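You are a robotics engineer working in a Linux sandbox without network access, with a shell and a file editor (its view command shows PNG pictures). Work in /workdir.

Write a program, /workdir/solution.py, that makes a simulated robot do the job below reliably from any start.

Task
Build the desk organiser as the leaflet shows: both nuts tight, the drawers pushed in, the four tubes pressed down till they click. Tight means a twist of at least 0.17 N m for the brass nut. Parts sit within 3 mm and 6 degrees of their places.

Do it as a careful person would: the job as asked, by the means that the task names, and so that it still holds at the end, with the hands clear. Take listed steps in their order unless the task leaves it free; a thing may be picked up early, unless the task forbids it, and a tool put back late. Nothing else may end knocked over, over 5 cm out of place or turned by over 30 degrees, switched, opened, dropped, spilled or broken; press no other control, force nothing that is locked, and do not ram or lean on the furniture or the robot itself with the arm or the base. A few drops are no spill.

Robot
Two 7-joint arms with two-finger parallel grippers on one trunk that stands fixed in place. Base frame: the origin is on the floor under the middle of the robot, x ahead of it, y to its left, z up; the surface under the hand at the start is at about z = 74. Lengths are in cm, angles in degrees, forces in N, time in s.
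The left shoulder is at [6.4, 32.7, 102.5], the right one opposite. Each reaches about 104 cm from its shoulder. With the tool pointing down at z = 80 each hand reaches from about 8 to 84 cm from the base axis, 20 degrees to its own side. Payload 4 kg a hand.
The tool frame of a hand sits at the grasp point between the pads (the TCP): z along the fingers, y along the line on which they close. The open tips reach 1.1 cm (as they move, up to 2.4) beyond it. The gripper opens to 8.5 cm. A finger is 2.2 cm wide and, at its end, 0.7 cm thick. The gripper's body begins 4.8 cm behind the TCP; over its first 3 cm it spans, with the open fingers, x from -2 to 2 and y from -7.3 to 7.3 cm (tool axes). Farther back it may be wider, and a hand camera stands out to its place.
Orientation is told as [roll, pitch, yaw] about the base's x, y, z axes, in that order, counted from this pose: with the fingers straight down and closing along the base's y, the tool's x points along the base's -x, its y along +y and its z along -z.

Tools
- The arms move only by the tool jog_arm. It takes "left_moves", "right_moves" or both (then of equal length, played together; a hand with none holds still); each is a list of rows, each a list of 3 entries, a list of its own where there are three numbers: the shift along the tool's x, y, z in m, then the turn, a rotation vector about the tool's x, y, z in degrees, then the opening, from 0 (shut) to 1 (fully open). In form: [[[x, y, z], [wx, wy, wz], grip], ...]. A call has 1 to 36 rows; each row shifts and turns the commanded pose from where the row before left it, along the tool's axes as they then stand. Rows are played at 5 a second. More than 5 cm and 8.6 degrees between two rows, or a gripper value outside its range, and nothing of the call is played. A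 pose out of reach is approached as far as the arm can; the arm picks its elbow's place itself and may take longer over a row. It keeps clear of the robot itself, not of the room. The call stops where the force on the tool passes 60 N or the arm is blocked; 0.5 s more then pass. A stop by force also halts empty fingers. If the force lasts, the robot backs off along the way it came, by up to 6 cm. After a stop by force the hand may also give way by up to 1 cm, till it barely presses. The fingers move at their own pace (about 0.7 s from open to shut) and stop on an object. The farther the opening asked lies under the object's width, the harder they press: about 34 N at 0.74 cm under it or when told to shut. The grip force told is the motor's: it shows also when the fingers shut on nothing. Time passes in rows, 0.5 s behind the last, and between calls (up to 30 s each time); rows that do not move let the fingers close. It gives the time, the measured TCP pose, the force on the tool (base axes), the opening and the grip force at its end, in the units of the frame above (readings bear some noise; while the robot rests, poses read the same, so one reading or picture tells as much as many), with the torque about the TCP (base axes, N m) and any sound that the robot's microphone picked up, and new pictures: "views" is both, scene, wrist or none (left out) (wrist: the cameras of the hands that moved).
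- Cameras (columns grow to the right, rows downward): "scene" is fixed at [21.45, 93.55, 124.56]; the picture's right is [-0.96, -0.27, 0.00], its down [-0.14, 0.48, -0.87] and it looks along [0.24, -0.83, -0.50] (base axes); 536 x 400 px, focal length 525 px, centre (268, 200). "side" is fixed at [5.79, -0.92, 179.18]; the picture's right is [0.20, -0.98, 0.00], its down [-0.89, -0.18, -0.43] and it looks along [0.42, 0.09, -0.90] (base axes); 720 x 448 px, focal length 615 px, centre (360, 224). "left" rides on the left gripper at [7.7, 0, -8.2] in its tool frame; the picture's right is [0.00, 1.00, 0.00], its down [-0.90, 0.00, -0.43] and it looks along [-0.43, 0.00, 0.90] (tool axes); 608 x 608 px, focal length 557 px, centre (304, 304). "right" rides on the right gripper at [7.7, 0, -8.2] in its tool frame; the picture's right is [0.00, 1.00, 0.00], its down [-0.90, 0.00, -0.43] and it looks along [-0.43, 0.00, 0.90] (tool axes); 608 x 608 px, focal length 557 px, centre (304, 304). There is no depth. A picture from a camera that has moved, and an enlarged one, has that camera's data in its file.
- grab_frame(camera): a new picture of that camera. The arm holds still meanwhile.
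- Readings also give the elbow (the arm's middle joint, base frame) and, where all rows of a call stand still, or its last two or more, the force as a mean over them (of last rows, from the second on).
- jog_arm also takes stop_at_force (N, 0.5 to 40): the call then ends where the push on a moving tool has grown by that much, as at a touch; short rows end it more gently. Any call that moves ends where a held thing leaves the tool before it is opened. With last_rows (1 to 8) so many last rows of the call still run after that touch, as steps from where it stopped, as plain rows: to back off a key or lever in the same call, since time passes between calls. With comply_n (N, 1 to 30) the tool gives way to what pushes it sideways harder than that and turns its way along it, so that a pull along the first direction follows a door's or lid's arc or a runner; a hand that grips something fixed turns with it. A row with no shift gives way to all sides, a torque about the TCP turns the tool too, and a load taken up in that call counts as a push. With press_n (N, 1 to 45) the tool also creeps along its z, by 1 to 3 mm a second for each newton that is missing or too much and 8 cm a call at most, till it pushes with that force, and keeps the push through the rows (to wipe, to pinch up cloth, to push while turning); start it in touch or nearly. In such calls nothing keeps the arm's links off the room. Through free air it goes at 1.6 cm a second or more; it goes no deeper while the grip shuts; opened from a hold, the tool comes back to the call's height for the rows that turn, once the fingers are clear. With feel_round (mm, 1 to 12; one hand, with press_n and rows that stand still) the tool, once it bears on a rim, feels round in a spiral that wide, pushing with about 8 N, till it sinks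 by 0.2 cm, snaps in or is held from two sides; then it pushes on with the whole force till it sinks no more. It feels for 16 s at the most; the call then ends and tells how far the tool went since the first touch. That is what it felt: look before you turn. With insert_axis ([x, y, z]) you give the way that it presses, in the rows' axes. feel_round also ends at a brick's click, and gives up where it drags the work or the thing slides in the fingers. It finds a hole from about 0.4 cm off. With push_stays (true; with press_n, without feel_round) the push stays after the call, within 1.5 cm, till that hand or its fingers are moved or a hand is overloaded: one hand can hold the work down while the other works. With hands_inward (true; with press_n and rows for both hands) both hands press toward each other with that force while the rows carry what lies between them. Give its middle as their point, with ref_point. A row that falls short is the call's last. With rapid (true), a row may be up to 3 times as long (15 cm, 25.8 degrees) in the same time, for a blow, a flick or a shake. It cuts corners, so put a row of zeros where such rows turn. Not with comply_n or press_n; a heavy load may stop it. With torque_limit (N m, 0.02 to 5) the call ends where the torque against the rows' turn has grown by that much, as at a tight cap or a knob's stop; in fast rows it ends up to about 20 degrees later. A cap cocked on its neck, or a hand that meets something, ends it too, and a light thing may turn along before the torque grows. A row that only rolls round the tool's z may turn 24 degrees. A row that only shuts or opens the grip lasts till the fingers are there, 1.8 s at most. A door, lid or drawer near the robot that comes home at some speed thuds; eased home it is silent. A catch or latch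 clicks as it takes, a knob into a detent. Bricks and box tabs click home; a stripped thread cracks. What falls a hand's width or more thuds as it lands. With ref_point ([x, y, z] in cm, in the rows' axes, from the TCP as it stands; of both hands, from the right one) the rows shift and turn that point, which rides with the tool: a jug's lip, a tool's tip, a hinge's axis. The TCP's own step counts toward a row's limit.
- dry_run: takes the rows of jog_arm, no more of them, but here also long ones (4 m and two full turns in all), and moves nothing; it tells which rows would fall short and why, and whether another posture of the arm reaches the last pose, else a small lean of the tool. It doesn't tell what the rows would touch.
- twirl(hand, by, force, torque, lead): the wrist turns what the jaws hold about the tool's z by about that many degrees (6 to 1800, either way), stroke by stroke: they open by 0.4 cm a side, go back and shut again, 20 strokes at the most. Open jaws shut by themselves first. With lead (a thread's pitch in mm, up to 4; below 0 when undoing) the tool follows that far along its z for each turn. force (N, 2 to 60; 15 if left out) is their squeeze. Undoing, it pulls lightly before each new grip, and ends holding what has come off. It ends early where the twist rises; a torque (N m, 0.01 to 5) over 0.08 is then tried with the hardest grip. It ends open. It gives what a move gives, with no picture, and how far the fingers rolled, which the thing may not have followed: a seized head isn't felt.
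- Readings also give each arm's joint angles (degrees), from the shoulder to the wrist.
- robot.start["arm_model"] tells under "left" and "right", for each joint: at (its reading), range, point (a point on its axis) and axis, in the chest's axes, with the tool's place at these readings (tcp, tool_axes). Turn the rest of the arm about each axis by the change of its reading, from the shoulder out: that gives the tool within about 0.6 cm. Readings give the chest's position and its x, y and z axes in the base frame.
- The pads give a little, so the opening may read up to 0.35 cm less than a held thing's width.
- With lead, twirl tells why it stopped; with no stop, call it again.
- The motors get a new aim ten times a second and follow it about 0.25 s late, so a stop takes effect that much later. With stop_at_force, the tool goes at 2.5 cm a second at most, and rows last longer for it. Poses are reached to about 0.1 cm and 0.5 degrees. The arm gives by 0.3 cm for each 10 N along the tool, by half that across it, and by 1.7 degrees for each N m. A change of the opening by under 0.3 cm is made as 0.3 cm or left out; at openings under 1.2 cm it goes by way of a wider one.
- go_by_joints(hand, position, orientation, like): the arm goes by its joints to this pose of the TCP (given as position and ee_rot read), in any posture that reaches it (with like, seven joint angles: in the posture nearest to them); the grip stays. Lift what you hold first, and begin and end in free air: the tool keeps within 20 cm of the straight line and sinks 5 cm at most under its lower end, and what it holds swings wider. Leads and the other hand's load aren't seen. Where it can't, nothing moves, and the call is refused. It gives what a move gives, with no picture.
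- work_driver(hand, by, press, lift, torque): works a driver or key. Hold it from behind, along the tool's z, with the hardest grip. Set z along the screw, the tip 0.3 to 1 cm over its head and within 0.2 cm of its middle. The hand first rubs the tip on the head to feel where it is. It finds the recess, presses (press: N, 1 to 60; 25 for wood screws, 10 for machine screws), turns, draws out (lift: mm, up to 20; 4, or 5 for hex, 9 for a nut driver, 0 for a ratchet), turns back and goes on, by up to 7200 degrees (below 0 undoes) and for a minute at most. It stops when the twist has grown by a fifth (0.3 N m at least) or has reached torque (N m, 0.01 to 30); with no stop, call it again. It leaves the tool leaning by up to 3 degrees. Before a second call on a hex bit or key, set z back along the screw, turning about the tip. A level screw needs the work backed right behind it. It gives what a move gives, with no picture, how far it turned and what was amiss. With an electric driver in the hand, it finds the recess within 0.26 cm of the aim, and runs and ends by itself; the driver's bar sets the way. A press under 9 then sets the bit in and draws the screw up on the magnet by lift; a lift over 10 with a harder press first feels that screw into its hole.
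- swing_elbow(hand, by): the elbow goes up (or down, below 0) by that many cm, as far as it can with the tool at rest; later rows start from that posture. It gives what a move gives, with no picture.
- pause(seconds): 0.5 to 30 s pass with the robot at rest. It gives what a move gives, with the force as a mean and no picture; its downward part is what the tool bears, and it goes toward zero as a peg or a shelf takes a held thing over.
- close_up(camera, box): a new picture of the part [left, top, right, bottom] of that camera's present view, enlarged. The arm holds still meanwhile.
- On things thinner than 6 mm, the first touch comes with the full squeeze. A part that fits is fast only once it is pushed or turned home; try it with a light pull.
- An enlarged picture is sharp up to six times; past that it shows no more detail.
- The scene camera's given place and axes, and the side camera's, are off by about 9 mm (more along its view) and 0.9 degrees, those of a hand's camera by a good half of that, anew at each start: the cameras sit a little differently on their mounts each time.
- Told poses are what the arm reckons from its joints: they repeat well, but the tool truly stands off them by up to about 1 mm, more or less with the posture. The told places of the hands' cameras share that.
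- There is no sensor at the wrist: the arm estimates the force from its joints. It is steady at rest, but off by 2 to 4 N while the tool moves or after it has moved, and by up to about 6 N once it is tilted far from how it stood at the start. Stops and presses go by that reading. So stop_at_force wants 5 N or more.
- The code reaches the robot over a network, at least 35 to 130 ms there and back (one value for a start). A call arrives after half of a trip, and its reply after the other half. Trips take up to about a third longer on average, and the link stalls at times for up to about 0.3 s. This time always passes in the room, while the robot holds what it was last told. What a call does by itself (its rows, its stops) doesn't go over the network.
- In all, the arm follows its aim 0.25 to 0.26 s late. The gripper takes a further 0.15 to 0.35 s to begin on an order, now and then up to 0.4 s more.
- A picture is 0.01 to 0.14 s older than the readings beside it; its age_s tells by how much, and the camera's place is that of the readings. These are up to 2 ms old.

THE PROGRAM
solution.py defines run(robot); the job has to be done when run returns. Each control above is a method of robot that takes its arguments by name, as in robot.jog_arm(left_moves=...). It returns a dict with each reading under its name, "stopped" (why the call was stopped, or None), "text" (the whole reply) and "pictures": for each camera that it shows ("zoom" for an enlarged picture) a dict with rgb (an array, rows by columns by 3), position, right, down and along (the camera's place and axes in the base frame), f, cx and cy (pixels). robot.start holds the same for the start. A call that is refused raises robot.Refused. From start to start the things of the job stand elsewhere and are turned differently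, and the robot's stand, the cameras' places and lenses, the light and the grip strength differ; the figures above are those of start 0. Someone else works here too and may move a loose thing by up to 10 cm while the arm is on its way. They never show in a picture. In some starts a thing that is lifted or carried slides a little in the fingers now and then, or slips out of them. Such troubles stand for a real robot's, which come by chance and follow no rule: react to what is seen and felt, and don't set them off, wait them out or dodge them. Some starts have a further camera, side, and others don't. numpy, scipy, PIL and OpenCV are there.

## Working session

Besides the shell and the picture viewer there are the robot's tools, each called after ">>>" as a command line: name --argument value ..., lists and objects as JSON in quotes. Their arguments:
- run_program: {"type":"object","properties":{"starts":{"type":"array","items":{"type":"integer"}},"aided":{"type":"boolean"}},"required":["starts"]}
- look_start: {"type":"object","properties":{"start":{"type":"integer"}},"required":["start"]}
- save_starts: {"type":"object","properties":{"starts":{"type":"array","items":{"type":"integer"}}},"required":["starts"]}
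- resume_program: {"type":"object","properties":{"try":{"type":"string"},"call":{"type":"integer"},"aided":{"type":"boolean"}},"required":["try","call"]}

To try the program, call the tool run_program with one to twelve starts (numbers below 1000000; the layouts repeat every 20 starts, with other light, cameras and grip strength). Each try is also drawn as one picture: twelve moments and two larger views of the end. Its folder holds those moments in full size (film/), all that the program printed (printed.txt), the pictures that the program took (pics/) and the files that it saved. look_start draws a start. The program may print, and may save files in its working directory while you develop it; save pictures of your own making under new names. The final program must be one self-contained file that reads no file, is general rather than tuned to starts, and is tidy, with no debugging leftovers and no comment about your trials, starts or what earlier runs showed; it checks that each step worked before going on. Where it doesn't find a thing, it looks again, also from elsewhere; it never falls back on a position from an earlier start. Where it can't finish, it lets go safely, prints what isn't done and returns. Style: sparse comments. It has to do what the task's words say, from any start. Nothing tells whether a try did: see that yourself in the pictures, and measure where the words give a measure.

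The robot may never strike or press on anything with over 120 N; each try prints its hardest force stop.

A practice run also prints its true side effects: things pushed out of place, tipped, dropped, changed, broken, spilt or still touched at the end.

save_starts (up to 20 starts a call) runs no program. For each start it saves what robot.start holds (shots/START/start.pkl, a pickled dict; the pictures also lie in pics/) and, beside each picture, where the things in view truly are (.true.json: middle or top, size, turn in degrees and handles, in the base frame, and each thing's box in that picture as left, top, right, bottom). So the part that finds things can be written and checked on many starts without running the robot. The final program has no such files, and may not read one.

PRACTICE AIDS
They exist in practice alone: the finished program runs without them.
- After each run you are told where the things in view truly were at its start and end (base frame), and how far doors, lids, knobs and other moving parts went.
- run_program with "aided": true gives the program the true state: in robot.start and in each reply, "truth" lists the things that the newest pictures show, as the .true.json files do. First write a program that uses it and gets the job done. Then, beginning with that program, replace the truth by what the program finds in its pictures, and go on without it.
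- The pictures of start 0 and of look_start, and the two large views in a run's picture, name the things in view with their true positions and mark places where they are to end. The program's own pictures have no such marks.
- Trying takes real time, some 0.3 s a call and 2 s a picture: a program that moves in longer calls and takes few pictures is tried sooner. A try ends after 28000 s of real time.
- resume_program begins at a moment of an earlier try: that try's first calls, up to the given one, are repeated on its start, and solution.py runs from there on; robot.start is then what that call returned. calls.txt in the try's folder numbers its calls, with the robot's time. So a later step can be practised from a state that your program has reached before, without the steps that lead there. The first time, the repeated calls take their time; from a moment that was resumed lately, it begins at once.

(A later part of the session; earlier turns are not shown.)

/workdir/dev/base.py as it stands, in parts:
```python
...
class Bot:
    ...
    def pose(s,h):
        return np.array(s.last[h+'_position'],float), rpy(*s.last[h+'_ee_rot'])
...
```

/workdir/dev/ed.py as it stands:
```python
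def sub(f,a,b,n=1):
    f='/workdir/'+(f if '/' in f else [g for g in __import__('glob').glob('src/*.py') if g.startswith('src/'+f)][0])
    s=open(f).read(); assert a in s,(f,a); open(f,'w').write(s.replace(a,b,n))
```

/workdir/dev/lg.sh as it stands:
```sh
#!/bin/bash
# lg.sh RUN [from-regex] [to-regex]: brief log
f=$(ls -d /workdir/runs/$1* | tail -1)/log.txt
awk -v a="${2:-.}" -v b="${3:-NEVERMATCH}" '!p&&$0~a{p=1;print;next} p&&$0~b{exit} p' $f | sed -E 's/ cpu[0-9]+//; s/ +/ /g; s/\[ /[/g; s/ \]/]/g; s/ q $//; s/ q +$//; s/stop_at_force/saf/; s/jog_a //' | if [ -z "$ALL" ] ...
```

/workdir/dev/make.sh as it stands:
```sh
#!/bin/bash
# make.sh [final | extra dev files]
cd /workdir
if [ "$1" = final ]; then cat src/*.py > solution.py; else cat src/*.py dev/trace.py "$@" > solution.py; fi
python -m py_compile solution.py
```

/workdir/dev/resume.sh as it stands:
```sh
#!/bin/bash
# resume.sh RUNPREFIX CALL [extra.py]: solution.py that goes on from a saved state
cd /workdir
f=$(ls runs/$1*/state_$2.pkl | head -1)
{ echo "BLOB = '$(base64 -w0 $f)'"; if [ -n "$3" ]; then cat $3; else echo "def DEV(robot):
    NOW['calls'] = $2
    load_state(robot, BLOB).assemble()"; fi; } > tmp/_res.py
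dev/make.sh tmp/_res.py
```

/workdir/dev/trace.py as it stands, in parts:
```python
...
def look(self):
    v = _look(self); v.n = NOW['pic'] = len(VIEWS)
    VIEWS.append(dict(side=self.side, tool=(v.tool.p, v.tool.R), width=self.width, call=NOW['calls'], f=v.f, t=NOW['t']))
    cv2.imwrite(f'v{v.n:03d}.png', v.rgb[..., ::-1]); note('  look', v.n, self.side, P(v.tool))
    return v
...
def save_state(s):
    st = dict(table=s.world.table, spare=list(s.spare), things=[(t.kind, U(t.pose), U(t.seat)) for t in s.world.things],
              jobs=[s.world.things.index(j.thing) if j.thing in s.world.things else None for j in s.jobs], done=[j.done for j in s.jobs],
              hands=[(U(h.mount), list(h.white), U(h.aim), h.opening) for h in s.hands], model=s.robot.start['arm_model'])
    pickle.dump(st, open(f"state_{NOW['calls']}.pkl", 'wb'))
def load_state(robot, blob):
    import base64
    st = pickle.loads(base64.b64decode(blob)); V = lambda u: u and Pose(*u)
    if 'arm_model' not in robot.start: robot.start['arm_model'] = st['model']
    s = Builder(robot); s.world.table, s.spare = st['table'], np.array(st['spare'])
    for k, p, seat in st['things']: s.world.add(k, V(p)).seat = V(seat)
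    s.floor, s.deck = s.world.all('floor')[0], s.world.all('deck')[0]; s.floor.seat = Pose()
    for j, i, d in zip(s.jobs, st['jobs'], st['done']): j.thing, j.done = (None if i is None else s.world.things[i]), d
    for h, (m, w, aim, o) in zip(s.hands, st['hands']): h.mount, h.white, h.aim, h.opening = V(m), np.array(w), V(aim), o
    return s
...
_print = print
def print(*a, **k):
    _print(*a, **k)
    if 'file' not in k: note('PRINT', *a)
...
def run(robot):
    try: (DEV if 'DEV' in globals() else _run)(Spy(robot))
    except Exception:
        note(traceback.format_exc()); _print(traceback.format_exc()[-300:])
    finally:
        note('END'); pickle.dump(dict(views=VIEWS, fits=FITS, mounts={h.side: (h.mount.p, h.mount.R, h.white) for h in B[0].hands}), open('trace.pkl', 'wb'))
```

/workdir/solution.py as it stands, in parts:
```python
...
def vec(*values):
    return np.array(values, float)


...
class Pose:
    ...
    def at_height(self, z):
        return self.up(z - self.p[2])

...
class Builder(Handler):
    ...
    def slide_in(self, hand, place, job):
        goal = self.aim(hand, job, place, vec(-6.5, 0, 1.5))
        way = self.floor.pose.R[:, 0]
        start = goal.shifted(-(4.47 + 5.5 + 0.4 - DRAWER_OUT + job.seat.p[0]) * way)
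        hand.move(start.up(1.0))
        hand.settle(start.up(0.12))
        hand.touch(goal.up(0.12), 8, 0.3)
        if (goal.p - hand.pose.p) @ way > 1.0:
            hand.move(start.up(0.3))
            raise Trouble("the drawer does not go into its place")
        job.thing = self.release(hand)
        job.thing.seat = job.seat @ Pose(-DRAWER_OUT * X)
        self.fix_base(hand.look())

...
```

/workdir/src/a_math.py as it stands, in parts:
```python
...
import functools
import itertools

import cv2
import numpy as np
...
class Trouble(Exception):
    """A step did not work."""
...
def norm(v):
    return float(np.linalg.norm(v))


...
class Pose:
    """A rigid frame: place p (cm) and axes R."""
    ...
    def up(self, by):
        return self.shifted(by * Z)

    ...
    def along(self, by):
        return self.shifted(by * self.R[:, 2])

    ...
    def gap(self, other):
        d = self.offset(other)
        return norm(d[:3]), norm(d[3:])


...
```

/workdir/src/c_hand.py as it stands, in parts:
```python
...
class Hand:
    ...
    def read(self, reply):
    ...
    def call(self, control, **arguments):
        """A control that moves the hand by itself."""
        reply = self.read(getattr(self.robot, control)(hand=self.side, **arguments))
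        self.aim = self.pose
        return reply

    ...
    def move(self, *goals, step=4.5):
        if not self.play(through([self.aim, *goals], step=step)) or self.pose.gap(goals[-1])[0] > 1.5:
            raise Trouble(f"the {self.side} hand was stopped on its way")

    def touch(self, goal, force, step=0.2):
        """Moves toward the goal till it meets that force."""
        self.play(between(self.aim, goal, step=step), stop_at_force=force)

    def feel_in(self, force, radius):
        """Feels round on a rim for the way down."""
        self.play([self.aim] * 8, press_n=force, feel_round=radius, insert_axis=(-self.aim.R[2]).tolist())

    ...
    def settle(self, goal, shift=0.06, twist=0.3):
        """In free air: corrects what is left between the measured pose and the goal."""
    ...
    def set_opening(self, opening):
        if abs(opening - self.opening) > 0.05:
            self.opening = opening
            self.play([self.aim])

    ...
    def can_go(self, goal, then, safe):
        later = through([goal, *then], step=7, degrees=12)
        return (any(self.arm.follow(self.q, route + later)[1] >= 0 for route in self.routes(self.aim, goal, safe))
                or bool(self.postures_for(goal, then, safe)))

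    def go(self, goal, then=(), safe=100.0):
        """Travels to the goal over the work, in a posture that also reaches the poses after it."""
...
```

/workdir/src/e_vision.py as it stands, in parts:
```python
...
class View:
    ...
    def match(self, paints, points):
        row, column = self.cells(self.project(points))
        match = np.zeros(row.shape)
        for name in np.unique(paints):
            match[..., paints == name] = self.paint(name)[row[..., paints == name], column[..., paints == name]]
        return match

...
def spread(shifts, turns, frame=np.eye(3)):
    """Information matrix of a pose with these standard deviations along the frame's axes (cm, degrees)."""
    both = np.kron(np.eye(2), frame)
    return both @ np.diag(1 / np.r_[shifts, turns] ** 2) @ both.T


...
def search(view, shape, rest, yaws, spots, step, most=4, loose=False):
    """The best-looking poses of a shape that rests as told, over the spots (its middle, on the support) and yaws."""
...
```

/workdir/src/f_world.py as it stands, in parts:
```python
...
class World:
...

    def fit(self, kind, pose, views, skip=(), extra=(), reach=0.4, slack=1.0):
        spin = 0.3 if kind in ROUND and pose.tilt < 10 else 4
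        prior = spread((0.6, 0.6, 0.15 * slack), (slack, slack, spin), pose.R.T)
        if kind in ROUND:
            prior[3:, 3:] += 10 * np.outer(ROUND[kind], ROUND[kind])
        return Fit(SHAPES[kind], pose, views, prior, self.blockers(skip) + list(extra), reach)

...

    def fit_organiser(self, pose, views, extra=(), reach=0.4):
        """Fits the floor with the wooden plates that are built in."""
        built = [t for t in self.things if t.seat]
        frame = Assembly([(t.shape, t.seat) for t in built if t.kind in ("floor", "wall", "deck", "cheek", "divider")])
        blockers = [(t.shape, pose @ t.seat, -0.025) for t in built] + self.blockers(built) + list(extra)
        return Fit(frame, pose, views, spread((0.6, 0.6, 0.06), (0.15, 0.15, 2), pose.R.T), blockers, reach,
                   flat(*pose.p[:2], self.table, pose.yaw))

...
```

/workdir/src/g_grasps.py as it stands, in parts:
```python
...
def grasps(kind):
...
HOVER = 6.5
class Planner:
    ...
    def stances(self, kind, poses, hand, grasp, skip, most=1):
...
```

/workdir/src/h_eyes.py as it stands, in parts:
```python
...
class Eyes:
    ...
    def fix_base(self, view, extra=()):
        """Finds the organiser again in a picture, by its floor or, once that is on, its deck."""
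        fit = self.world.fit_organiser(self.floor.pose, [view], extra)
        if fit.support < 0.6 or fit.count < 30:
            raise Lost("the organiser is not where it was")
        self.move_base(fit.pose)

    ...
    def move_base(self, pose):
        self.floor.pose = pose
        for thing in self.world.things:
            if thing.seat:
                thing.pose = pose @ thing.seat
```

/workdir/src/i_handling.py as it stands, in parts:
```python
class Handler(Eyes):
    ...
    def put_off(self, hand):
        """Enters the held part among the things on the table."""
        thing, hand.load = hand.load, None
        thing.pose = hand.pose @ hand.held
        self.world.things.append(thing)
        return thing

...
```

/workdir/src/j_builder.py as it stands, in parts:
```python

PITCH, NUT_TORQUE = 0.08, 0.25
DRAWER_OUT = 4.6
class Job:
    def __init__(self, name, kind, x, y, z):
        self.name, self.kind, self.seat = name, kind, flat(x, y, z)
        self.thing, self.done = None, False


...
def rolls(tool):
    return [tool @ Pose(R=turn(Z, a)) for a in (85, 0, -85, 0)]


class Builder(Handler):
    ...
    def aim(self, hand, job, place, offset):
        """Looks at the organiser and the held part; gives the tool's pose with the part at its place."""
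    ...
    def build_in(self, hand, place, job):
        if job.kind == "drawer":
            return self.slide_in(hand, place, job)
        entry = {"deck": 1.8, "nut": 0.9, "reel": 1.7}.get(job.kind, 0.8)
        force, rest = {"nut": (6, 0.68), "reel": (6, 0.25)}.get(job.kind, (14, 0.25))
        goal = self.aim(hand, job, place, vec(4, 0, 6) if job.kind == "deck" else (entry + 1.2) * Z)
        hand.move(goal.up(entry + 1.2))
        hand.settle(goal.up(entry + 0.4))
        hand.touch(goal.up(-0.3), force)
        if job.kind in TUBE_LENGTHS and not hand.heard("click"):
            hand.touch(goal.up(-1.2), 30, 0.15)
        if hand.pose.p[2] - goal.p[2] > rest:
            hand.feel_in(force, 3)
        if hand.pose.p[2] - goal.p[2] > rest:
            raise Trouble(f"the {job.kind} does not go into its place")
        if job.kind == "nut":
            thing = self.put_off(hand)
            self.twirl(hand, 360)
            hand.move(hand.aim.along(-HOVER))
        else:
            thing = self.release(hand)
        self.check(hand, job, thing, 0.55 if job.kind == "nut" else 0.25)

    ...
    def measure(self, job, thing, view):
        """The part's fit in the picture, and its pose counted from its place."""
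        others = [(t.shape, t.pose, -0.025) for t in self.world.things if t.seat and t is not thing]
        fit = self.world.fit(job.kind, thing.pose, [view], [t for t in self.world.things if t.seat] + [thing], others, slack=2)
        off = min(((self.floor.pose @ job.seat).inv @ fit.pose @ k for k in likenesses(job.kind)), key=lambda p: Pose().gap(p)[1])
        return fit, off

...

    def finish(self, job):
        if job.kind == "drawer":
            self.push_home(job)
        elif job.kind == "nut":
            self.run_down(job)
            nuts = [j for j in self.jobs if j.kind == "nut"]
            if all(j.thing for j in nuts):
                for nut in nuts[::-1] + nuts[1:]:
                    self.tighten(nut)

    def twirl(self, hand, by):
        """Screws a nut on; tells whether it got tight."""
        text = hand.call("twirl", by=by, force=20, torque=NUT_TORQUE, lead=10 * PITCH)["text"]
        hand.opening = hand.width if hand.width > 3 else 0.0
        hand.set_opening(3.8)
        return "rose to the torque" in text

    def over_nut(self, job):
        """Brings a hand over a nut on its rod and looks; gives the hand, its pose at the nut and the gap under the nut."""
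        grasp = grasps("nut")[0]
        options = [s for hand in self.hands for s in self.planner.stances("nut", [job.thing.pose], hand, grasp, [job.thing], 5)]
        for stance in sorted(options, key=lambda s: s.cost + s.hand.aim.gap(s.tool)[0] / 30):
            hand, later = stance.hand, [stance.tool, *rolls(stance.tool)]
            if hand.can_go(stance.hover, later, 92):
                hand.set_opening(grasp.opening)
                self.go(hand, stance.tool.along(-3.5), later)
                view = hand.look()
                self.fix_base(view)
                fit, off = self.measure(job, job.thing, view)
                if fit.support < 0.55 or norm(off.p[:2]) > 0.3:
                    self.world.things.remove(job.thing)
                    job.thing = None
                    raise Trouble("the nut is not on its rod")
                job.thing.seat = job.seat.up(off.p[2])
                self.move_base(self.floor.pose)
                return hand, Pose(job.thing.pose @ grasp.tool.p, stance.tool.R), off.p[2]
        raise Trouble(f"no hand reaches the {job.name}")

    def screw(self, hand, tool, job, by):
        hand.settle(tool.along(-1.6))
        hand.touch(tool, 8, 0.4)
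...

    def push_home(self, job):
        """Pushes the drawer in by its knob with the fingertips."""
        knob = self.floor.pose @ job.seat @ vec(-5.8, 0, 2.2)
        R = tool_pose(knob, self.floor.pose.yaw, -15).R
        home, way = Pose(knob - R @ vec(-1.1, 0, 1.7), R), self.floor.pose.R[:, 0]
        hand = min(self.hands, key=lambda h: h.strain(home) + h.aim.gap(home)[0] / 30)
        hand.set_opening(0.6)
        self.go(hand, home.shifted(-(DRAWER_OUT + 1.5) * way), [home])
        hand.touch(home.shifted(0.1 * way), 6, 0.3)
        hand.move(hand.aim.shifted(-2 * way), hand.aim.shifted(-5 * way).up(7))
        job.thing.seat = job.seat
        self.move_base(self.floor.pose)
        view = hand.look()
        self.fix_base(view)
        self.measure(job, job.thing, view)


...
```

```bash
cd /workdir; W=260 dev/lg.sh 010 | grep -v "base organiser.* s0.[89]" | head -120
```

```text
[0 c138] === JOB left nut
[0 c138] PICK nut left tool [39.1 38.48 78.09] yaw -0 tilt 0 pt [0. 0. 0.9] w 2.45 cost 0.21
[259 c141] go_by l 0 [40.01 26. 108.04] [0.4 0. -0.2] F [0.2 1. -0.8] w 3.82 0.0 q [-28 9 -46 94 -173 -81 -19] 
[262 c144] FIT 0 refit nut [0] [39.2 38.48 75.29] y-0.0 t0.0 q0.83 s0.91 c0.84 n151 d[0.09 -0.02 0.02 -0.25 0.18 -0.]
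[263 c146] FIT 1 refit nut [0, 1] [39.2 38.47 75.3] y-0.0 t0.0 q0.82 s0.88 c0.85 n311 d[0.01 -0. 0. -0. -0. -0.]
[266 c148] ! l 6 {'saf': 8} [39.29 38.44 78.05] [0.1 -0.4 0.3] F [-0.9 0.5 -1.5] w 3.82 0.1
[268 c150] PLACE left tool [58.54 22.89 83.2] yaw -0 tilt 0 pt [0. 0. 0.9] w 2.45 cost 0.00
[271 c153] FIT 2 held nut [2] [58.66 22.93 82.5] y-0.1 t0.3 q0.92 s0.95 c0.93 n131 d[0.01 -0.02 0.01 -0.12 -0. -0.]
[271 c153] in tool [0.07 -0.02 1.82] [0.12 -0.1 0.]
[271 c153] goal [58.63 22.87 83.1]
[279 c158] ! l 8 {'saf': 6} [58.58 22.88 83.61] [0.2 0.3 -0.5] F [-0.4 -0.2 0.2] w 2.48 33.8 q ['stopped in row 7 (left hand): FORCE']
[301 c159] ! twirl l 0 {'by': 360, 'force': 20, 'torque': 0.25, 'lead': 0.8} [58.52 22.92 83.55] [-0.5 -0.3 179.4] F [1. 0.6 -1.8] w 3.74 0.0 q [-21 63 -69 83 -120 -76 128] ['fingers rolled: 360.0', 'strokes: 3']
[303 c162] FIT 5 fit nut [3] [58.55 22.94 80.82] y-0.3 t0.2 q0.86 s0.88 c0.94 n152 d[-0.03 -0. 0.09 -0.16 -0.14 0.]
[303 c162] off left nut [-0.03 -0. 0.44] [-0.16 -0.14 0.]
[310 c165] FIT 7 fit nut [4] [58.49 22.88 80.84] y-0.3 t0.4 q0.84 s0.86 c0.93 n161 d[-0.09 0. 0.1 0.07 0.35 -0.]
[310 c165] off left nut [-0.09 0. 0.45] [0.07 0.35 -0.]
[315 c169] ! l 5 {'saf': 8} [58.53 22.82 83.64] [-0.1 -0.1 -0.3] F [-1.4 -0.7 -0.8] w 3.74 0.0
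[365 c170] ! twirl l 0 {'by': 720, 'force': 20, 'torque': 0.25, 'lead': 0.8} [58.5 22.93 83.45] [0.1 0.2 -179.9] F [0.2 -0.3 -0.3] w 3.74 0.0 q [-21 63 -69 84 -120 -74 127] ['fingers rolled: 720.0', 'strokes: 5']
[373 c175] FIT 9 fit nut [5] [58.45 22.88 80.69] y-0.3 t0.6 q0.81 s0.83 c0.93 n161 d[-0.11 -0. 0.02 -0.11 0.53 -0.]
[373 c175] off left nut [-0.11 -0. 0.31] [-0.11 0.53 -0.]
[376 c177] ! l 5 {'saf': 8} [58.56 22.86 83.52] [0. 0.1 -0.2] F [-0.7 0.4 0.7] w 3.74 0.0
[425 c178] ! twirl l 0 {'by': 720, 'force': 20, 'torque': 0.25, 'lead': 0.8} [58.49 22.89 83.41] [-0.3 0.1 179.1] F [0.7 -1. -0.7] w 3.74 0.0 q [-21 63 -69 84 -120 -75 128] ['fingers rolled: 720.0', 'strokes: 5']
[433 c183] FIT 11 fit nut [6] [58.44 22.88 80.53] y-0.3 t0.5 q0.82 s0.84 c0.94 n161 d[-0.11 -0. 0. -0.02 0.52 -0.]
[433 c183] off left nut [-0.11 -0. 0.15] [-0.02 0.52 -0.]
[436 c185] ! l 5 {'saf': 8} [58.6 22.89 83.29] [0.1 -0.2 -0.3] F [-1.1 1. -0.9] w 3.74 0.0
[472 c186] ! twirl l 0 {'by': np.float64(515.5436756410477), 'force': 20, 'torque': 0.25, 'lead': 0.8} [58.52 22.88 83.34] [-0.1 0.1 -155.6] F [0.9 0.8 -0.7] w 3.74 0.0 q [-20 61 -65 84 -124 -72 104] ['fingers rolled: 516.0', 'strokes: 4']
[480 c191] FIT 12 base organiser [7] [56.52 11.06 73.99] y-0.1 t0.0 q0.75 s0.76 c0.97 n230 d[0.02 0.06 0.01 0.01 0.01 0.12]
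[480 c191] FIT 13 fit nut [7] [58.51 22.87 80.42] y-0.1 t0.3 q0.83 s0.85 c0.94 n161 d[-0.05 -0.08 -0.01 -0.07 0.21 0.]
[480 c191] off left nut [-0.05 -0.08 0.03] [-0.07 0.21 0.]
[480 c191] === JOB right nut
[480 c191] PICK nut left tool [40.82 50.76 78.06] yaw 0 tilt 0 pt [0. 0. 0.9] w 2.45 cost 0.26
[485 c194] FIT 14 refit nut [8] [40.89 50.67 75.29] y180.0 t0.0 q0.86 s0.88 c0.92 n150 d[-0.07 0.08 0.06 -0.25 -0.03 -0.]
[486 c196] FIT 15 refit nut [8, 9] [40.9 50.67 75.3] y180.0 t0.0 q0.85 s0.86 c0.91 n309 d[-0. -0. 0. -0. -0. -0.]
[489 c198] ! l 6 {'saf': 8} [40.83 50.68 77.97] [-0.1 -0.2 -0.1] F [0. -0.9 -1.2] w 3.74 0.0
[491 c200] PLACE left tool [58.49 -0.84 83.22] yaw -0 tilt 0 pt [0. 0. 0.9] w 2.45 cost 0.01
[496 c203] FIT 16 held nut [10] [58.34 -0.8 82.58] y179.9 t0.3 q0.90 s0.92 c0.90 n131 d[0.02 0.02 0. 0.15 -0.04 0.]
[496 c203] in tool [-0.05 -0.01 1.76] [0.15 0.24 -0.]
[496 c203] FIT 17 base organiser [10] [56.57 11. 73.99] y-0.1 t0.0 q0.44 s0.45 c0.96 n184 d[0.05 -0.06 -0.01 0.03 -0.04 0.02]
[496 c203] PRINT right nut: the organiser is not where it was
[498 c204] ! pause l 0 {'seconds': 0.5} [58.28 -0.78 85.27] [-0.1 -0.2 -0.1] F [0.4 1.7 -2.1] w 2.48 34.1 q [19 56 -33 60 -152 -71 -49] 
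[499 c205] ! pause r 0 {'seconds': 0.5} [29.94 -45.96 105.95] [0.1 0. 44.9] F [0.2 -0.4 -1.2] w 8.53 0.1 q [-22 -5 6 108 0 76 -107] 
[515 c212] FIT 18 base organiser [11] [56.64 10.99 74.] y0.4 t0.0 q0.71 s0.72 c0.97 n755 d[0.04 -0.02 0.01 -0.01 0. 0.23]
[515 c212] FIT 19 base organiser [11] [56.64 10.99 74.] y0.4 t0.0 q0.70 s0.70 c0.97 n720 d[0.31 0.13 0.01 0. 0. -3.33]
[515 c212] FIT 20 base organiser [11] [56.09 10.73 73.99] y4.7 t0.0 q0.32 s0.32 c0.92 n726 d[0.04 0.03 -0. -0. 0. -0.34]
[515 c212] FIT 21 base organiser [11] [56.65 8.99 74.] y0.4 t0.0 q0.31 s0.32 c0.88 n826 d[0.03 0.01 0. 0. 0. -0.09]
[515 c212] FIT 22 base organiser [11] [56.63 10.99 74.] y0.4 t0.0 q0.71 s0.72 c0.98 n884 d[-0. -0. 0. 0. 0. -0.01]
[515 c212] PLACE left tool [58.71 -0.89 83.23] yaw 0 tilt 0 pt [0. 0. 0.9] w 2.45 cost 0.01
[523 c214] go_by r 0 [40.03 -26.04 107.96] [0. -0.1 0.2] F [-1.5 -0.7 -0.9] w 8.53 0.0 q [-40 50 -113 94 46 105 112] 
[530 c219] FIT 23 held nut [12] [58.68 -0.99 82.55] y-180.0 t0.2 q0.91 s0.94 c0.89 n131 d[0.02 0.01 0. 0.1 -0.14 0.]
[530 c219] in tool [-0.04 -0.02 1.76] [0.25 0.38 -0.]
[530 c219] goal [58.47 -0.9 83.05]
[537 c224] ! l 8 {'saf': 6} [58.51 -0.92 83.64] [0.5 0. 0.1] F [0.2 0.3 1.6] w 2.45 34.0 q ['stopped in row 8 (left hand): FORCE']
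[560 c225] ! twirl l 0 {'by': 360, 'force': 20, 'torque': 0.25, 'lead': 0.8} [58.58 -0.89 83.64] [-0.4 0. 179.8] F [0.8 0.4 -0.4] w 3.71 0.1 q [10 70 -69 59 -118 -84 116] ['fingers rolled: 360.0', 'strokes: 3']
[562 c228] FIT 25 base organiser [13] [56.58 11.11 73.99] y-0.1 t0.0 q0.53 s0.54 c0.92 n383 d[0.05 0.11 -0. -0. -0.02 -0.05]
[562 c228] PRINT right nut: the organiser is not where it was
[563 c229] ! pause l 0 {'seconds': 0.5} [58.52 -0.9 90.12] [-0.4 0. 179.8] F [0.9 0.1 -1.3] w 3.71 0.1 q [11 66 -71 54 -120 -90 119] 
[564 c230] ! pause r 0 {'seconds': 0.5} [29.97 -45.98 106.06] [0. 0. 0.3] F [-1. -0.1 -1.1] w 8.53 0.1 q [-86 52 -124 107 42 104 140] 
[573 c235] FIT 26 base organiser [14] [56.6 11.07 74.] y0.4 t0.0 q0.78 s0.78 c0.98 n758 d[0.01 -0.13 0. -0.01 0. 0.26]
[573 c235] FIT 27 base organiser [14] [56.61 11.07 74.] y0.5 t0.0 q0.76 s0.76 c0.98 n825 d[-0.24 -0.07 0. -0.01 -0. -1.52]
[573 c235] FIT 28 base organiser [14] [56.57 14.78 73.99] y0.4 t0.0 q0.43 s0.45 c0.86 n842 d[-0.06 -0.05 -0. -0. 0. 0.38]
[573 c235] FIT 29 base organiser [14] [56.57 14.79 74.] y0.5 t0.0 q0.39 s0.41 c0.87 n737 d[0.05 -0.03 0. -0. 0. -0.44]
[573 c235] FIT 30 base organiser [14] [56.6 11.07 74.] y0.4 t0.0 q0.77 s0.77 c0.98 n821 d[0. 0. -0. 0. -0. 0.01]
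[578 c239] FIT 31 base organiser [15] [56.57 11.03 74.01] y0.1 t0.1 q0.50 s0.51 c0.97 n233 d[-0.04 -0.04 0.01 -0.02 0.04 -0.37]
[578 c239] PRINT right nut: the organiser is not where it was
[580 c240] ! pause l 0 {'seconds': 0.5} [58.75 -0.82 87.09] [0. -0.1 0.8] F [0.9 0.8 -1.4] w 3.74 0.1 q [18 57 -38 57 -148 -75 -51] 
[581 c241] ! pause r 0 {'seconds': 0.5} [29.97 -45.98 106.06] [0. 0. 0.3] F [-1.2 0. -0.7] w 8.53 0.1 q [-86 52 -124 107 42 104 140] 
[586 c246] FIT 32 base organiser [16] [56.62 11.06 74.] y0.5 t0.0 q0.77 s0.77 c0.98 n831 d[0.02 -0.01 0. -0.01 0. 0.03]
[586 c246] FIT 33 base organiser [16] [56.62 11.07 74.] y0.5 t0.0 q0.73 s0.74 c0.98 n692 d[0.17 -0.18 0. -0. 0. -3.05]
[586 c246] FIT 34 base organiser [16] [56.62 11.06 74.] y0.5 t0.0 q0.71 s0.72 c0.98 n746 d[0.06 0.22 0. -0. 0. -3.28]
[586 c246] FIT 35 base organiser [16] [55.83 11.05 73.99] y-4.5 t0.0 q0.39 s0.39 c0.90 n640 d[0.19 0.07 -0.01 -0. 0. 0.98]
[586 c246] FIT 36 base organiser [16] [56.62 11.06 74.] y0.5 t0.0 q0.78 s0.78 c0.98 n832 d[0. -0. -0. -0. -0. 0.]
[591 c250] FIT 37 base organiser [17] [56.57 11.01 74.] y0.0 t0.1 q0.53 s0.54 c0.97 n223 d[-0.05 -0.04 -0. 0. 0.05 -0.43]
[591 c250] PRINT right nut: the organiser is not where it was
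[592 c251] ! pause l 0 {'seconds': 0.5} [58.67 -0.86 87.08] [0.1 -0.1 0.4] F [1.5 1. -0.7] w 3.74 0.1 q [18 57 -38 57 -148 -75 -51] 
[594 c252] ! pause r 0 {'seconds': 0.5} [29.97 -45.97 106.06] [0. 0. 0.3] F [-0.3 0. -0.5] w 8.53 0.0 q [-86 52 -124 107 42 104 140] 
[598 c257] FIT 38 base organiser [18] [56.61 11.06 74.] y0.4 t0.0 q0.75 s0.75 c0.98 n836 d[-0.01 0.01 -0. -0.01 0. -0.05]
[598 c257] FIT 39 base organiser [18] [56.47 11.05 74.] y-0.6 t0.0 q0.70 s0.70 c0.97 n660 d[0.27 -0.01 -0. -0.01 -0. 2.42]
[598 c257] FIT 40 base organiser [18] [56.61 11.07 74.] y0.5 t0.0 q0.70 s0.71 c0.98 n665 d[0.24 -0.07 0. -0. 0. -2.75]
[598 c257] FIT 41 base organiser [18] [56.57 14.78 73.99] y0.4 t0.0 q0.42 s0.44 c0.86 n817 d[0.01 -0.01 -0.01 -0. 0. 0.18]
[598 c257] FIT 42 base organiser [18] [56.61 11.06 74.] y0.4 t0.0 q0.75 s0.75 c0.98 n831 d[0. -0. 0. -0. -0. 0.]
[604 c261] FIT 43 base organiser [19] [56.59 11.01 73.98] y0.0 t0.1 q0.59 s0.60 c0.97 n202 d[-0.02 -0.05 -0.01 0.03 0.05 -0.42]
[604 c261] FIT 44 fit nut [19] [58.69 -0.83 81.] y0.0 t0.3 q0.74 s0.76 c0.93 n161 d[0.09 0.06 0.27 -0.05 0.24 -0.]
[604 c261] off right nut [0.09 0.06 0.62] [-0.05 0.24 -0.]
[609 c265] ! l 4 {'saf': 8} [58.63 -0.85 83.73] [-0.2 0.2 0.4] F [0.7 0.3 -0.8] w 3.74 0.1
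[660 c266] ! twirl l 0 {'by': 720, 'force': 20, 'torque': 0.25, 'lead': 0.8} [58.66 -0.99 83.84] [-0.1 -0.2 -180.] F [0.4 -0.3 -0.4] w 3.71 0.1 q [10 70 -68 58 -119 -84 117] ['fingers rolled: 720.0', 'strokes: 5']
[667 c271] FIT 45 base organiser [20] [56.61 10.97 73.98] y0.2 t0.0 q0.50 s0.51 c0.97 n216 d[0.02 -0.04 -0.01 0. -0.01 0.14]
[667 c271] PRINT right nut: the organiser is not where it was
[669 c272] ! pause l 0 {'seconds': 0.5} [58.58 -0.89 87.14] [-0.2 0.2 0.3] F [0.6 1. -0.5] w 3.71 0.1 q [17 58 -41 57 -145 -76 -52] 
[670 c273] ! pause r 0 {'seconds': 0.5} [29.97 -45.98 106.06] [0. 0. 0.3] F [-0.5 1.9 -1.8] w 8.53 0.1 q [-86 52 -124 107 42 104 140] 
[675 c278] FIT 46 base organiser [21] [56.61 10.99 74.] y0.5 t0.0 q0.77 s0.78 c0.98 n743 d[0.02 -0.02 0.02 -0.01 0. 0.5]
[675 c278] FIT 47 base organiser [21] [56.61 10.99 74.] y0.6 t0.0 q0.72 s0.72 c0.98 n740 d[0.06 0.21 0.02 -0.01 0. -2.81]
[675 c278] FIT 48 base organiser [21] [56.01 11.01 74.] y4.4 t0.0 q0.38 s0.38 c0.91 n592 d[0.19 -0.07 0.01 -0. -0. 0.]
[675 c278] FIT 49 base organiser [21] [56.58 13.8 74.] y0.5 t0.0 q0.47 s0.48 c0.89 n809 d[-0.02 0.09 0.01 -0. 0. 0.11]
[675 c278] FIT 50 base organiser [21] [56.61 10.99 74.] y0.5 t0.0 q0.76 s0.77 c0.98 n832 d[-0. -0. -0. 0. 0. 0.]
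[680 c282] FIT 51 base organiser [22] [56.62 10.98 73.98] y0.1 t0.0 q0.58 s0.59 c0.97 n217 d[0.01 -0.01 -0.02 0.03 0.03 -0.37]
[680 c282] PRINT right nut: the organiser is not where it was
[680 c282] Traceback (most recent call last):
 File "solution.py", line 1963, in run
 try: (DEV if 'DEV' in globals() else _run)(Spy(robot))
 ~~~~~~~~~~~~~~~~~~~~~~~~~~~~~~~~~~~~~^^^^^^^^^^^^
 File "solution.py", line 1971, in DEV
 load_state(robot, BLOB).assemble()
 ~~~~~~~~~~~~~~~~~~~~~~~~~~~~~~~~^^
 File "solution.py", line 1622, in assemble
 self.install(job)
 ~~~~~~~~~~~~^^^^^
 File "solution.py", line 1908, in f
 r = g(self, *a, **k)
 File "solution.py", line 1640, in install
 raise Trouble(f"the {job.name} could not be fitted")
<run_path>.Trouble: the right nut could not be fitted

[680 c282] END
```

```bash
cd /workdir && python - <<'EOF'
exec(open('dev/ed.py').read())
s=open('src/j_builder.py').read()
a=s.index('    def finish(self, job):'); b=s.index('    def push_home(self, job):')
s=s[:a]+'''    def finish(self, job):
        if job.kind == "drawer":
            self.push_home(job)
        elif job.kind == "nut":
            # A nut that bears on the deck alone levers its other end up, so both stop short of it at first.
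            while job.turned < FREE_TURN:
                self.screw(job, min(720, FREE_TURN + 6 - job.turned), SNUG)
            other = next(j for j in self.jobs if j.kind == "nut" and j is not job)
            if other.thing:
                for nut, torque in ((job, SNUG), (other, TIGHT), (job, TIGHT), (other, TIGHT)):
                    if not any(self.screw(nut, 640, torque) for _ in range(4)):
                        raise Trouble(f"the {nut.name} does not get tight")

    def twirl(self, hand, job, by, torque):
        """Screws a nut on; tells whether the twist rose to the torque."""
        text = hand.call("twirl", by=by, force=20, torque=torque, lead=10 * PITCH)["text"]
        rolled = re.search(r"fingers rolled: (-?[\\d.]+)", text)
        job.turned += float(rolled.group(1)) if rolled else by
        hand.opening = hand.width if hand.width > 3 else 0.0
        hand.set_opening(grasps("nut")[0].opening)
        hand.move(hand.aim.along(-3.5))
        if "nothing" in text:
            raise Trouble("the fingers lost the nut")
        return "rose to the torque" in text

    def screw(self, job, by, torque):
        """Turns a nut that is on its rod."""
        grasp, nut = grasps("nut")[0], job.thing
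        nut.seat = job.seat.up(max(NUT_GAP - PITCH * job.turned / 360, 0))
        self.move_base(self.floor.pose)
        options = [s for hand in self.hands for s in self.planner.stances("nut", [nut.pose], hand, grasp, [nut], 5)]
        options.sort(key=lambda s: s.cost + s.hand.aim.gap(s.tool)[0] / 30)
        stance = next((s for s in options if s.hand.can_go(s.hover, [s.tool, *rolls(s.tool)], 92)), None)
        if not stance:
            raise Trouble(f"no hand reaches the {job.name}")
        hand = stance.hand
        hand.set_opening(grasp.opening)
        self.go(hand, stance.tool.along(-3.5), [stance.tool, *rolls(stance.tool)])
        view = hand.look()
        self.fix_base(view)
        fit, off = self.measure(job, nut, view)
        if fit.support < 0.55 or norm(off.p[:2]) > 0.3:
            self.world.things.remove(nut)
            job.thing = None
            raise Trouble("the nut is not on its rod")
        if off.p[2] - (nut.seat.p - job.seat.p)[2] > 0.22:
            job.turned -= 360
        tool = Pose(nut.pose @ grasp.tool.p, stance.tool.R)
        hand.settle(tool.along(-1.6))
        hand.touch(tool, 8, 0.4)
        if hand.pose.gap(tool)[0] > 0.3:
            raise Trouble("the fingers met something on their way to the nut")
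        return self.twirl(hand, job, by, torque) and off.p[2] < 0.35

'''+s[b:]
open('src/j_builder.py','w').write(s)
sub('j','''PITCH, NUT_TORQUE = 0.08, 0.25''','''PITCH, NUT_GAP, FREE_TURN, SNUG, TIGHT = 0.08, 0.45, 1620, 0.06, 0.25''')
sub('j','''        self.thing, self.done = None, False''','''        self.thing, self.done, self.turned = None, False, 0.0''')
sub('j','''            thing = self.put_off(hand)
            self.twirl(hand, 360)
            hand.move(hand.aim.along(-HOVER))
''','''            thing, job.turned = self.put_off(hand), 0.0
            self.twirl(hand, job, 360, SNUG)
''')
sub('j','0.55 if job.kind == "nut"','0.7 if job.kind == "nut"')
sub('a','import itertools\n','import itertools\nimport re\n')
sub('h','''        if fit.support < 0.6 or fit.count < 30:''','''        if fit.support < 0.75:
            fit = self.world.fit_organiser(fit.pose, [view], extra, slack=4)
        if fit.support < 0.6 or fit.count < 30:''')
sub('f','''extra=(), reach=0.4):
        """Fits the floor''','''extra=(), reach=0.4, slack=1.0):
        """Fits the floor''')
sub('f','''spread((0.6, 0.6, 0.06), (0.15, 0.15, 2), pose.R.T)''','''spread((0.6, 0.6, 0.06 * slack), (0.15 * slack, 0.15 * slack, 2), pose.R.T)''')
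sub('dev/trace.py',"done=[j.done for j in s.jobs],","done=[(j.done, j.turned) for j in s.jobs],")
sub('dev/trace.py',"j.thing, j.done = (None if i is None else s.world.things[i]), d","j.thing, (j.done, j.turned) = (None if i is None else s.world.things[i]), (d if isinstance(d, tuple) else (d, 0))")
sub('dev/trace.py',"_print(traceback.format_exc()[-300:])","_print(traceback.format_exc().strip().split('\\n')[-1])")
EOF
cat > dev/sm.py <<'EOF'
# sm.py RUN [from] [to] : very brief log
import sys,glob,re
for d in sorted(glob.glob(f'/workdir/runs/{sys.argv[1]}*')):
    a=sys.argv[2] if len(sys.argv)>2 else '.'; b=sys.argv[3] if len(sys.argv)>3 else 'NEVER'
    on=False; out=[]
    for l in open(d+'/log.txt'):
        if on and re.search(b,l): break
        on=on or re.search(a,l)
        if not on: continue
        m=re.match(r'\[(\d+) c(\d+) cpu\d+\] *(.*)',l)
        if not m: out.append('\n'+l.rstrip()[:150]); continue
        t,c,x=m.groups(); x=re.sub(r' +',' ',x).replace('[ ','[').replace(' ]',']')
        if x.startswith('==='): out.append(f'\n[{t}s c{c}] {x[8:]}:')
        elif x.startswith(('PICK','PLACE','SETDOWN')): m=re.match(r'(\w+) .*?(left|right) .*yaw (\S+) tilt (\d+).*cost (\S+)',x); out.append(f'{m[1].lower()}({m[2][0]} y{m[3]} t{m[4]} c{m[5]})' if m else x[:30])
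        elif x.startswith('PASS'): out.append('PASS')
        elif x.startswith('PRINT'): out.append(f'\n   !!c{c} {x[6:]} |')
        elif x.startswith('FIT'):
            m=re.match(r'FIT (\d+) (\w+) (\w+) .* q(\S+) s(\S+) c(\S+) n(\d+)',x)
            if float(m[5])<0.75 or float(m[6])<0.7: out.append(f'<{m[1]} {m[2]} {m[3]} s{m[5]} c{m[6]} n{m[7]}>')
        elif x.startswith('off'): out.append('off'+x[x.index('['):])
        elif 'twirl' in x[:10]: m=re.search(r"'torque': ([\d.]+).*rolled: (\S+)'",x); out.append(f"tw{m[1]}:{m[2]}"+(' T' if 'rose' in x else '')+(x[x.index('stopped'):] if 'stopped' in x and 'rose to the torque' not in x else ''))
        elif 'go_by' in x[:10]: out.append('J')
        elif 'feel_round' in x: out.append('FEEL'+x[x.rindex("['"):][:70] if "['" in x else 'FEEL')
        elif 'sound' in x or 'click' in x or 'thud' in x: out.append('SOUND'+' '.join(re.findall(r"'[^']*(?:sound|click|thud)[^']*'",x))[:80])
        elif x.startswith('!') and "['" in x and 'FORCE' not in x: out.append(x[x.index("['"):][:140])
        elif x.startswith(('REFUSED','END')): out.append(f'{t}s {x[:120]}')
    print('#',d.split('/')[-1],' '.join(out))
EOF
dev/resume.sh 007 138
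```

```text
(no output)
```

>>> resume_program --try "runs/007_start0" --call 138

```text
start 0: the program ran to its end; ended at 878 s after 191 calls; force stops 0; side effects: og drawer0 is still touched; picture: runs/011_start0/film.png
truly, at the start (base frame, cm): organiser floor middle [55.6, 11.0, 77.6], turned -90.0 degrees; handled deck middle [40.0, 11.0, 77.9], turned -90.0 degrees; side wall middle [58.4, 46.8, 77.4], turned -95.0 degrees; side wall middle [57.9, 42.3, 77.4], turned -95.0 degrees; side wall middle [57.5, 37.8, 77.4], turned -95.0 degrees; little drawer middle [43.4, -11.0, 77.2], turned -88.0 degrees; little drawer middle [37.8, -25.2, 77.2], turned -9.0 degrees; forked cheek middle [46.9, 47.8, 77.1], turned -95.0 degrees; forked cheek middle [46.5, 43.4, 77.1], turned -95.0 degrees; tape reel middle [44.7, 34.5, 76.9], turned -95.0 degrees; note divider middle [56.9, 31.3, 78.6], turned -95.0 degrees; brass nut middle [40.9, 50.7, 76.0], turned -67.0 degrees; brass nut middle [39.2, 38.5, 76.0], turned -10.0 degrees; pencil tube middle [58.5, -19.3, 79.4], turned 92.0 degrees; pencil tube middle [58.0, -8.1, 79.4], turned 92.0 degrees; pencil tube middle [53.6, -33.9, 75.5], turned 149.0 degrees
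truly, at the end (base frame, cm): organiser floor middle [55.8, 11.1, 77.6], turned -90.0 degrees; handled deck middle [56.7, 11.1, 83.4], turned -90.0 degrees; side wall middle [56.7, 21.1, 77.4], turned -90.0 degrees; side wall middle [56.7, 11.1, 77.4], turned -90.0 degrees; side wall middle [56.7, 1.1, 77.4], turned -90.0 degrees; little drawer middle [44.0, 16.1, 79.8], turned -90.0 degrees; little drawer middle [37.8, -25.2, 77.2], turned -9.0 degrees; forked cheek middle [46.9, 47.8, 77.1], turned -95.0 degrees; forked cheek middle [46.5, 43.3, 77.1], turned -95.0 degrees; tape reel middle [44.6, 34.5, 76.9], turned -95.0 degrees; note divider middle [56.9, 31.3, 78.6], turned -96.0 degrees; brass nut middle [58.6, -0.8, 81.1], turned -21.0 degrees; brass nut middle [58.7, 23.0, 81.1], turned -45.0 degrees; pencil tube middle [58.5, -19.3, 79.4], turned 92.0 degrees; pencil tube middle [58.0, -8.1, 79.4], turned 92.0 degrees; pencil tube middle [53.6, -33.9, 75.5], turned 149.0 degrees
left drawer: the organiser is not where it was
left drawer: the organiser is not where it was
left drawer: the organiser is not where it was
left drawer: the organiser is not where it was
left drawer: the organiser is not where it was
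left drawer: the organiser is not where it was
<run_path>.Trouble: the left drawer could not be fitted
```

```bash
cd /workdir; python dev/sm.py 011
```

```text
# 011_start0 
[0s c138] left nut: pick(l y-0 t0 c0.21) J place(l y-0 t0 c0.00) tw0.06:360.0 off[0.02 0. 0.49] [-0.17 -0.6 -0.] off[-0.1 0. 0.46] [0.14 0.51 -0.] tw0.06:720.0 off[-0.09 -0.01 0.29] [-0.19 0.59 -0.] tw0.06:546.0 
[420s c176] right nut: pick(l y0 t0 c0.26) place(l y-0 t0 c0.01) tw0.06:360.0 off[0.1 0. 0.45] [-0.06 -0.47 -0.] off[-0. 0.01 0.42] [0.17 0.85 -0.] tw0.06:720.0 off[-0.01 0. 0.29] [-0.02 0.66 -0.] tw0.06:546.0 off[0.01 0.01 0.13] [0.22 0.5 -0.] tw0.06:498.0 T off[-0.07 -0.01 0.12] [-0.31 0.57 -0.] tw0.25:550.0 T <24 base organiser s0.89 c0.50 n121> off[-0.09 -0.02 0.08] [-0.12 0.84 -0.] tw0.25:2.0 T off[-0.05 -0.02 0.05] [-0.03 0.34 0.] tw0.25:1.0 T 
[750s c244] left drawer: pick(l y2 t0 c0.07) place(l y-0 t0 c0.00) <31 base organiser s0.00 c0.50 n1> <32 base organiser s0.00 c0.50 n1> 
   !!c257 left drawer: the organiser is not where it was | <35 base organiser s0.49 c0.95 n673> <36 base organiser s0.31 c0.88 n713> place(l y-0 t0 c0.00) J 796s REFUSED go_by_joints it found no way there; nothing moved 797s REFUSED go_by_joints it found no way there; nothing moved <39 base organiser s0.67 c0.50 n6> <40 base organiser s0.67 c0.83 n6> 
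   !!c277 left drawer: the organiser is not where it was | <42 base organiser s0.64 c0.96 n701> <44 base organiser s0.59 c0.96 n670> place(l y-0 t0 c0.00) <47 base organiser s0.00 c0.50 n1> <48 base organiser s0.00 c0.50 n1> 
   !!c290 left drawer: the organiser is not where it was | <52 base organiser s0.32 c0.91 n648> place(l y-0 t0 c0.00) <55 base organiser s0.67 c0.50 n6> <56 base organiser s0.71 c0.83 n7> 
   !!c303 left drawer: the organiser is not where it was | <59 base organiser s0.61 c0.96 n691> <60 base organiser s0.48 c0.87 n879> place(l y-0 t0 c0.00) <63 base organiser s0.00 c0.50 n1> <64 base organiser s0.00 c0.50 n1> 
   !!c316 left drawer: the organiser is not where it was | <67 base organiser s0.46 c0.95 n659> place(l y-0 t0 c0.00) <71 base organiser s0.00 c0.50 n1> <72 base organiser s0.00 c0.50 n1> 
   !!c329 left drawer: the organiser is not where it was | 
  File "solution.py", line 1954, in run 
    try: (DEV if 'DEV' in globals() else _run)(Spy(robot)) 
         ~~~~~~~~~~~~~~~~~~~~~~~~~~~~~~~~~~~~~^^^^^^^^^^^^ 
  File "solution.py", line 1962, in DEV 
    load_state(robot, BLOB).assemble() 
    ~~~~~~~~~~~~~~~~~~~~~~~~~~~~~~~~^^ 
  File "solution.py", line 1625, in assemble 
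    self.install(job) 
    ~~~~~~~~~~~~^^^^^ 
  File "solution.py", line 1899, in f 
    r = g(self, *a, **k) 
  File "solution.py", line 1643, in install 
    raise Trouble(f"the {job.name} could not be fitted") 
<run_path>.Trouble: the left drawer could not be fitted 
 878s END
```

```bash
cd /workdir && python - <<'EOF'
exec(open('dev/ed.py').read())
sub('j','''vec(-6.5, 0, 1.5))''','''vec(-5.5, 0, 8))''')
sub('j','''        hand.move(start.up(1.0))
''','''        hand.move(start.at_height(hand.aim.p[2]), start.up(1.0))
''')
sub('j','0.45, 1620,','0.45, 1770,')
sub('dev/sm.py',"if not m: out.append('\\n'+l.rstrip()[:150]); continue","if not m:\n            if re.match(r'\\S*(Error|Trouble|Lost|Dropped)',l) or (l.startswith('  File') and ', in f' not in l): out.append(l.strip().replace('File \"solution.py\", ','')[:150])\n            continue")
EOF
dev/resume.sh 011 244
```

```text
(no output)
```

>>> resume_program --try "runs/011_start0" --call 244

```text
start 0: the program ran to its end; ended at 941 s after 123 calls; force stops 0; side effects: none; picture: runs/012_start0/film.png
truly, at the start (base frame, cm): organiser floor middle [55.6, 11.0, 77.6], turned -90.0 degrees; handled deck middle [40.0, 11.0, 77.9], turned -90.0 degrees; side wall middle [58.4, 46.8, 77.4], turned -95.0 degrees; side wall middle [57.9, 42.3, 77.4], turned -95.0 degrees; side wall middle [57.5, 37.8, 77.4], turned -95.0 degrees; little drawer middle [43.4, -11.0, 77.2], turned -88.0 degrees; little drawer middle [37.8, -25.2, 77.2], turned -9.0 degrees; forked cheek middle [46.9, 47.8, 77.1], turned -95.0 degrees; forked cheek middle [46.5, 43.4, 77.1], turned -95.0 degrees; tape reel middle [44.7, 34.5, 76.9], turned -95.0 degrees; note divider middle [56.9, 31.3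, 78.6], turned -95.0 degrees; brass nut middle [40.9, 50.7, 76.0], turned -67.0 degrees; brass nut middle [39.2, 38.5, 76.0], turned -10.0 degrees; pencil tube middle [58.5, -19.3, 79.4], turned 92.0 degrees; pencil tube middle [58.0, -8.1, 79.4], turned 92.0 degrees; pencil tube middle [53.6, -33.9, 75.5], turned 149.0 degrees
truly, at the end (base frame, cm): organiser floor middle [65.1, 11.1, 77.6], turned -85.0 degrees; handled deck middle [66.0, 11.2, 83.4], turned -85.0 degrees; side wall middle [65.2, 21.2, 77.4], turned -85.0 degrees; side wall middle [66.0, 11.2, 77.4], turned -85.0 degrees; side wall middle [66.8, 1.2, 77.4], turned -85.0 degrees; little drawer middle [51.5, 15.9, 75.9], turned -97.0 degrees; little drawer middle [55.1, 6.0, 76.6], turned -91.0 degrees; forked cheek middle [46.9, 47.8, 77.1], turned -95.0 degrees; forked cheek middle [46.5, 43.3, 77.1], turned -95.0 degrees; tape reel middle [44.6, 34.5, 76.9], turned -95.0 degrees; note divider middle [56.9, 31.3, 78.6], turned -96.0 degrees; brass nut middle [68.9, -0.5, 81.1], turned -16.0 degrees; brass nut middle [67.0, 23.2, 81.1], turned -40.0 degrees; pencil tube middle [58.5, -19.3, 79.4], turned 92.0 degrees; pencil tube middle [58.0, -8.1, 79.4], turned 92.0 degrees; pencil tube middle [53.6, -33.9, 75.5], turned 149.0 degrees
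left drawer: the organiser is not where it was
right drawer: the organiser is not where it was
right drawer: the organiser is not where it was
right drawer: the organiser is not where it was
right drawer: the drawer does not go into its place
right drawer: the organiser is not where it was
right drawer: the organiser is not where it was
<run_path>.Trouble: the right drawer could not be fitted
```

```bash
cd /workdir; python dev/sm.py 012
```

```text
# 012_start0 
[0s c244] left drawer: pick(l y2 t0 c0.07) place(l y-0 t0 c0.00) <4 base organiser s0.33 c0.63 n275> <5 base organiser s0.30 c0.62 n271> 
   !!c265 left drawer: the organiser is not where it was | <9 base organiser s0.43 c0.85 n625> <11 base organiser s0.67 c0.92 n167> <12 base organiser s0.87 c0.50 n112> <13 fit drawer s0.73 c0.15 n61> off[-0.17 -0.12 0.24] [0.12 0.25 0.09] 
[798s c278] right drawer: pick(r y81 t0 c0.38) J place(r y-3 t0 c0.02) 
   !!c295 right drawer: the organiser is not where it was | <20 base organiser s0.47 c0.88 n836> <21 base organiser s0.43 c0.89 n852> place(r y-3 t0 c0.02) 
   !!c309 right drawer: the organiser is not where it was | <26 base organiser s0.40 c0.93 n644> <27 base organiser s0.38 c0.90 n735> <28 base organiser s0.43 c0.88 n709> place(r y-3 t0 c0.02) 
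   !!c322 right drawer: the organiser is not where it was | <33 base organiser s0.45 c0.89 n704> <34 base organiser s0.47 c0.90 n802> <35 base organiser s0.32 c0.90 n802> place(r y-3 t0 c0.02) 
   !!c341 right drawer: the drawer does not go into its place | place(r y-3 t0 c0.02) <40 base organiser s0.34 c0.37 n20> <41 base organiser s0.21 c0.11 n29> 
   !!c347 right drawer: the organiser is not where it was | <43 base organiser s0.38 c0.93 n788> <44 base organiser s0.46 c0.87 n760> <45 base organiser s0.31 c0.88 n623> place(r y-1 t0 c0.02) <49 base organiser s0.32 c0.63 n247> <50 base organiser s0.29 c0.66 n270> 
   !!c367 right drawer: the organiser is not where it was | line 1954, in run line 1962, in DEV line 1625, in assemble line 1643, in install <run_path>.Trouble: the right drawer could not be fitted 941s END
```

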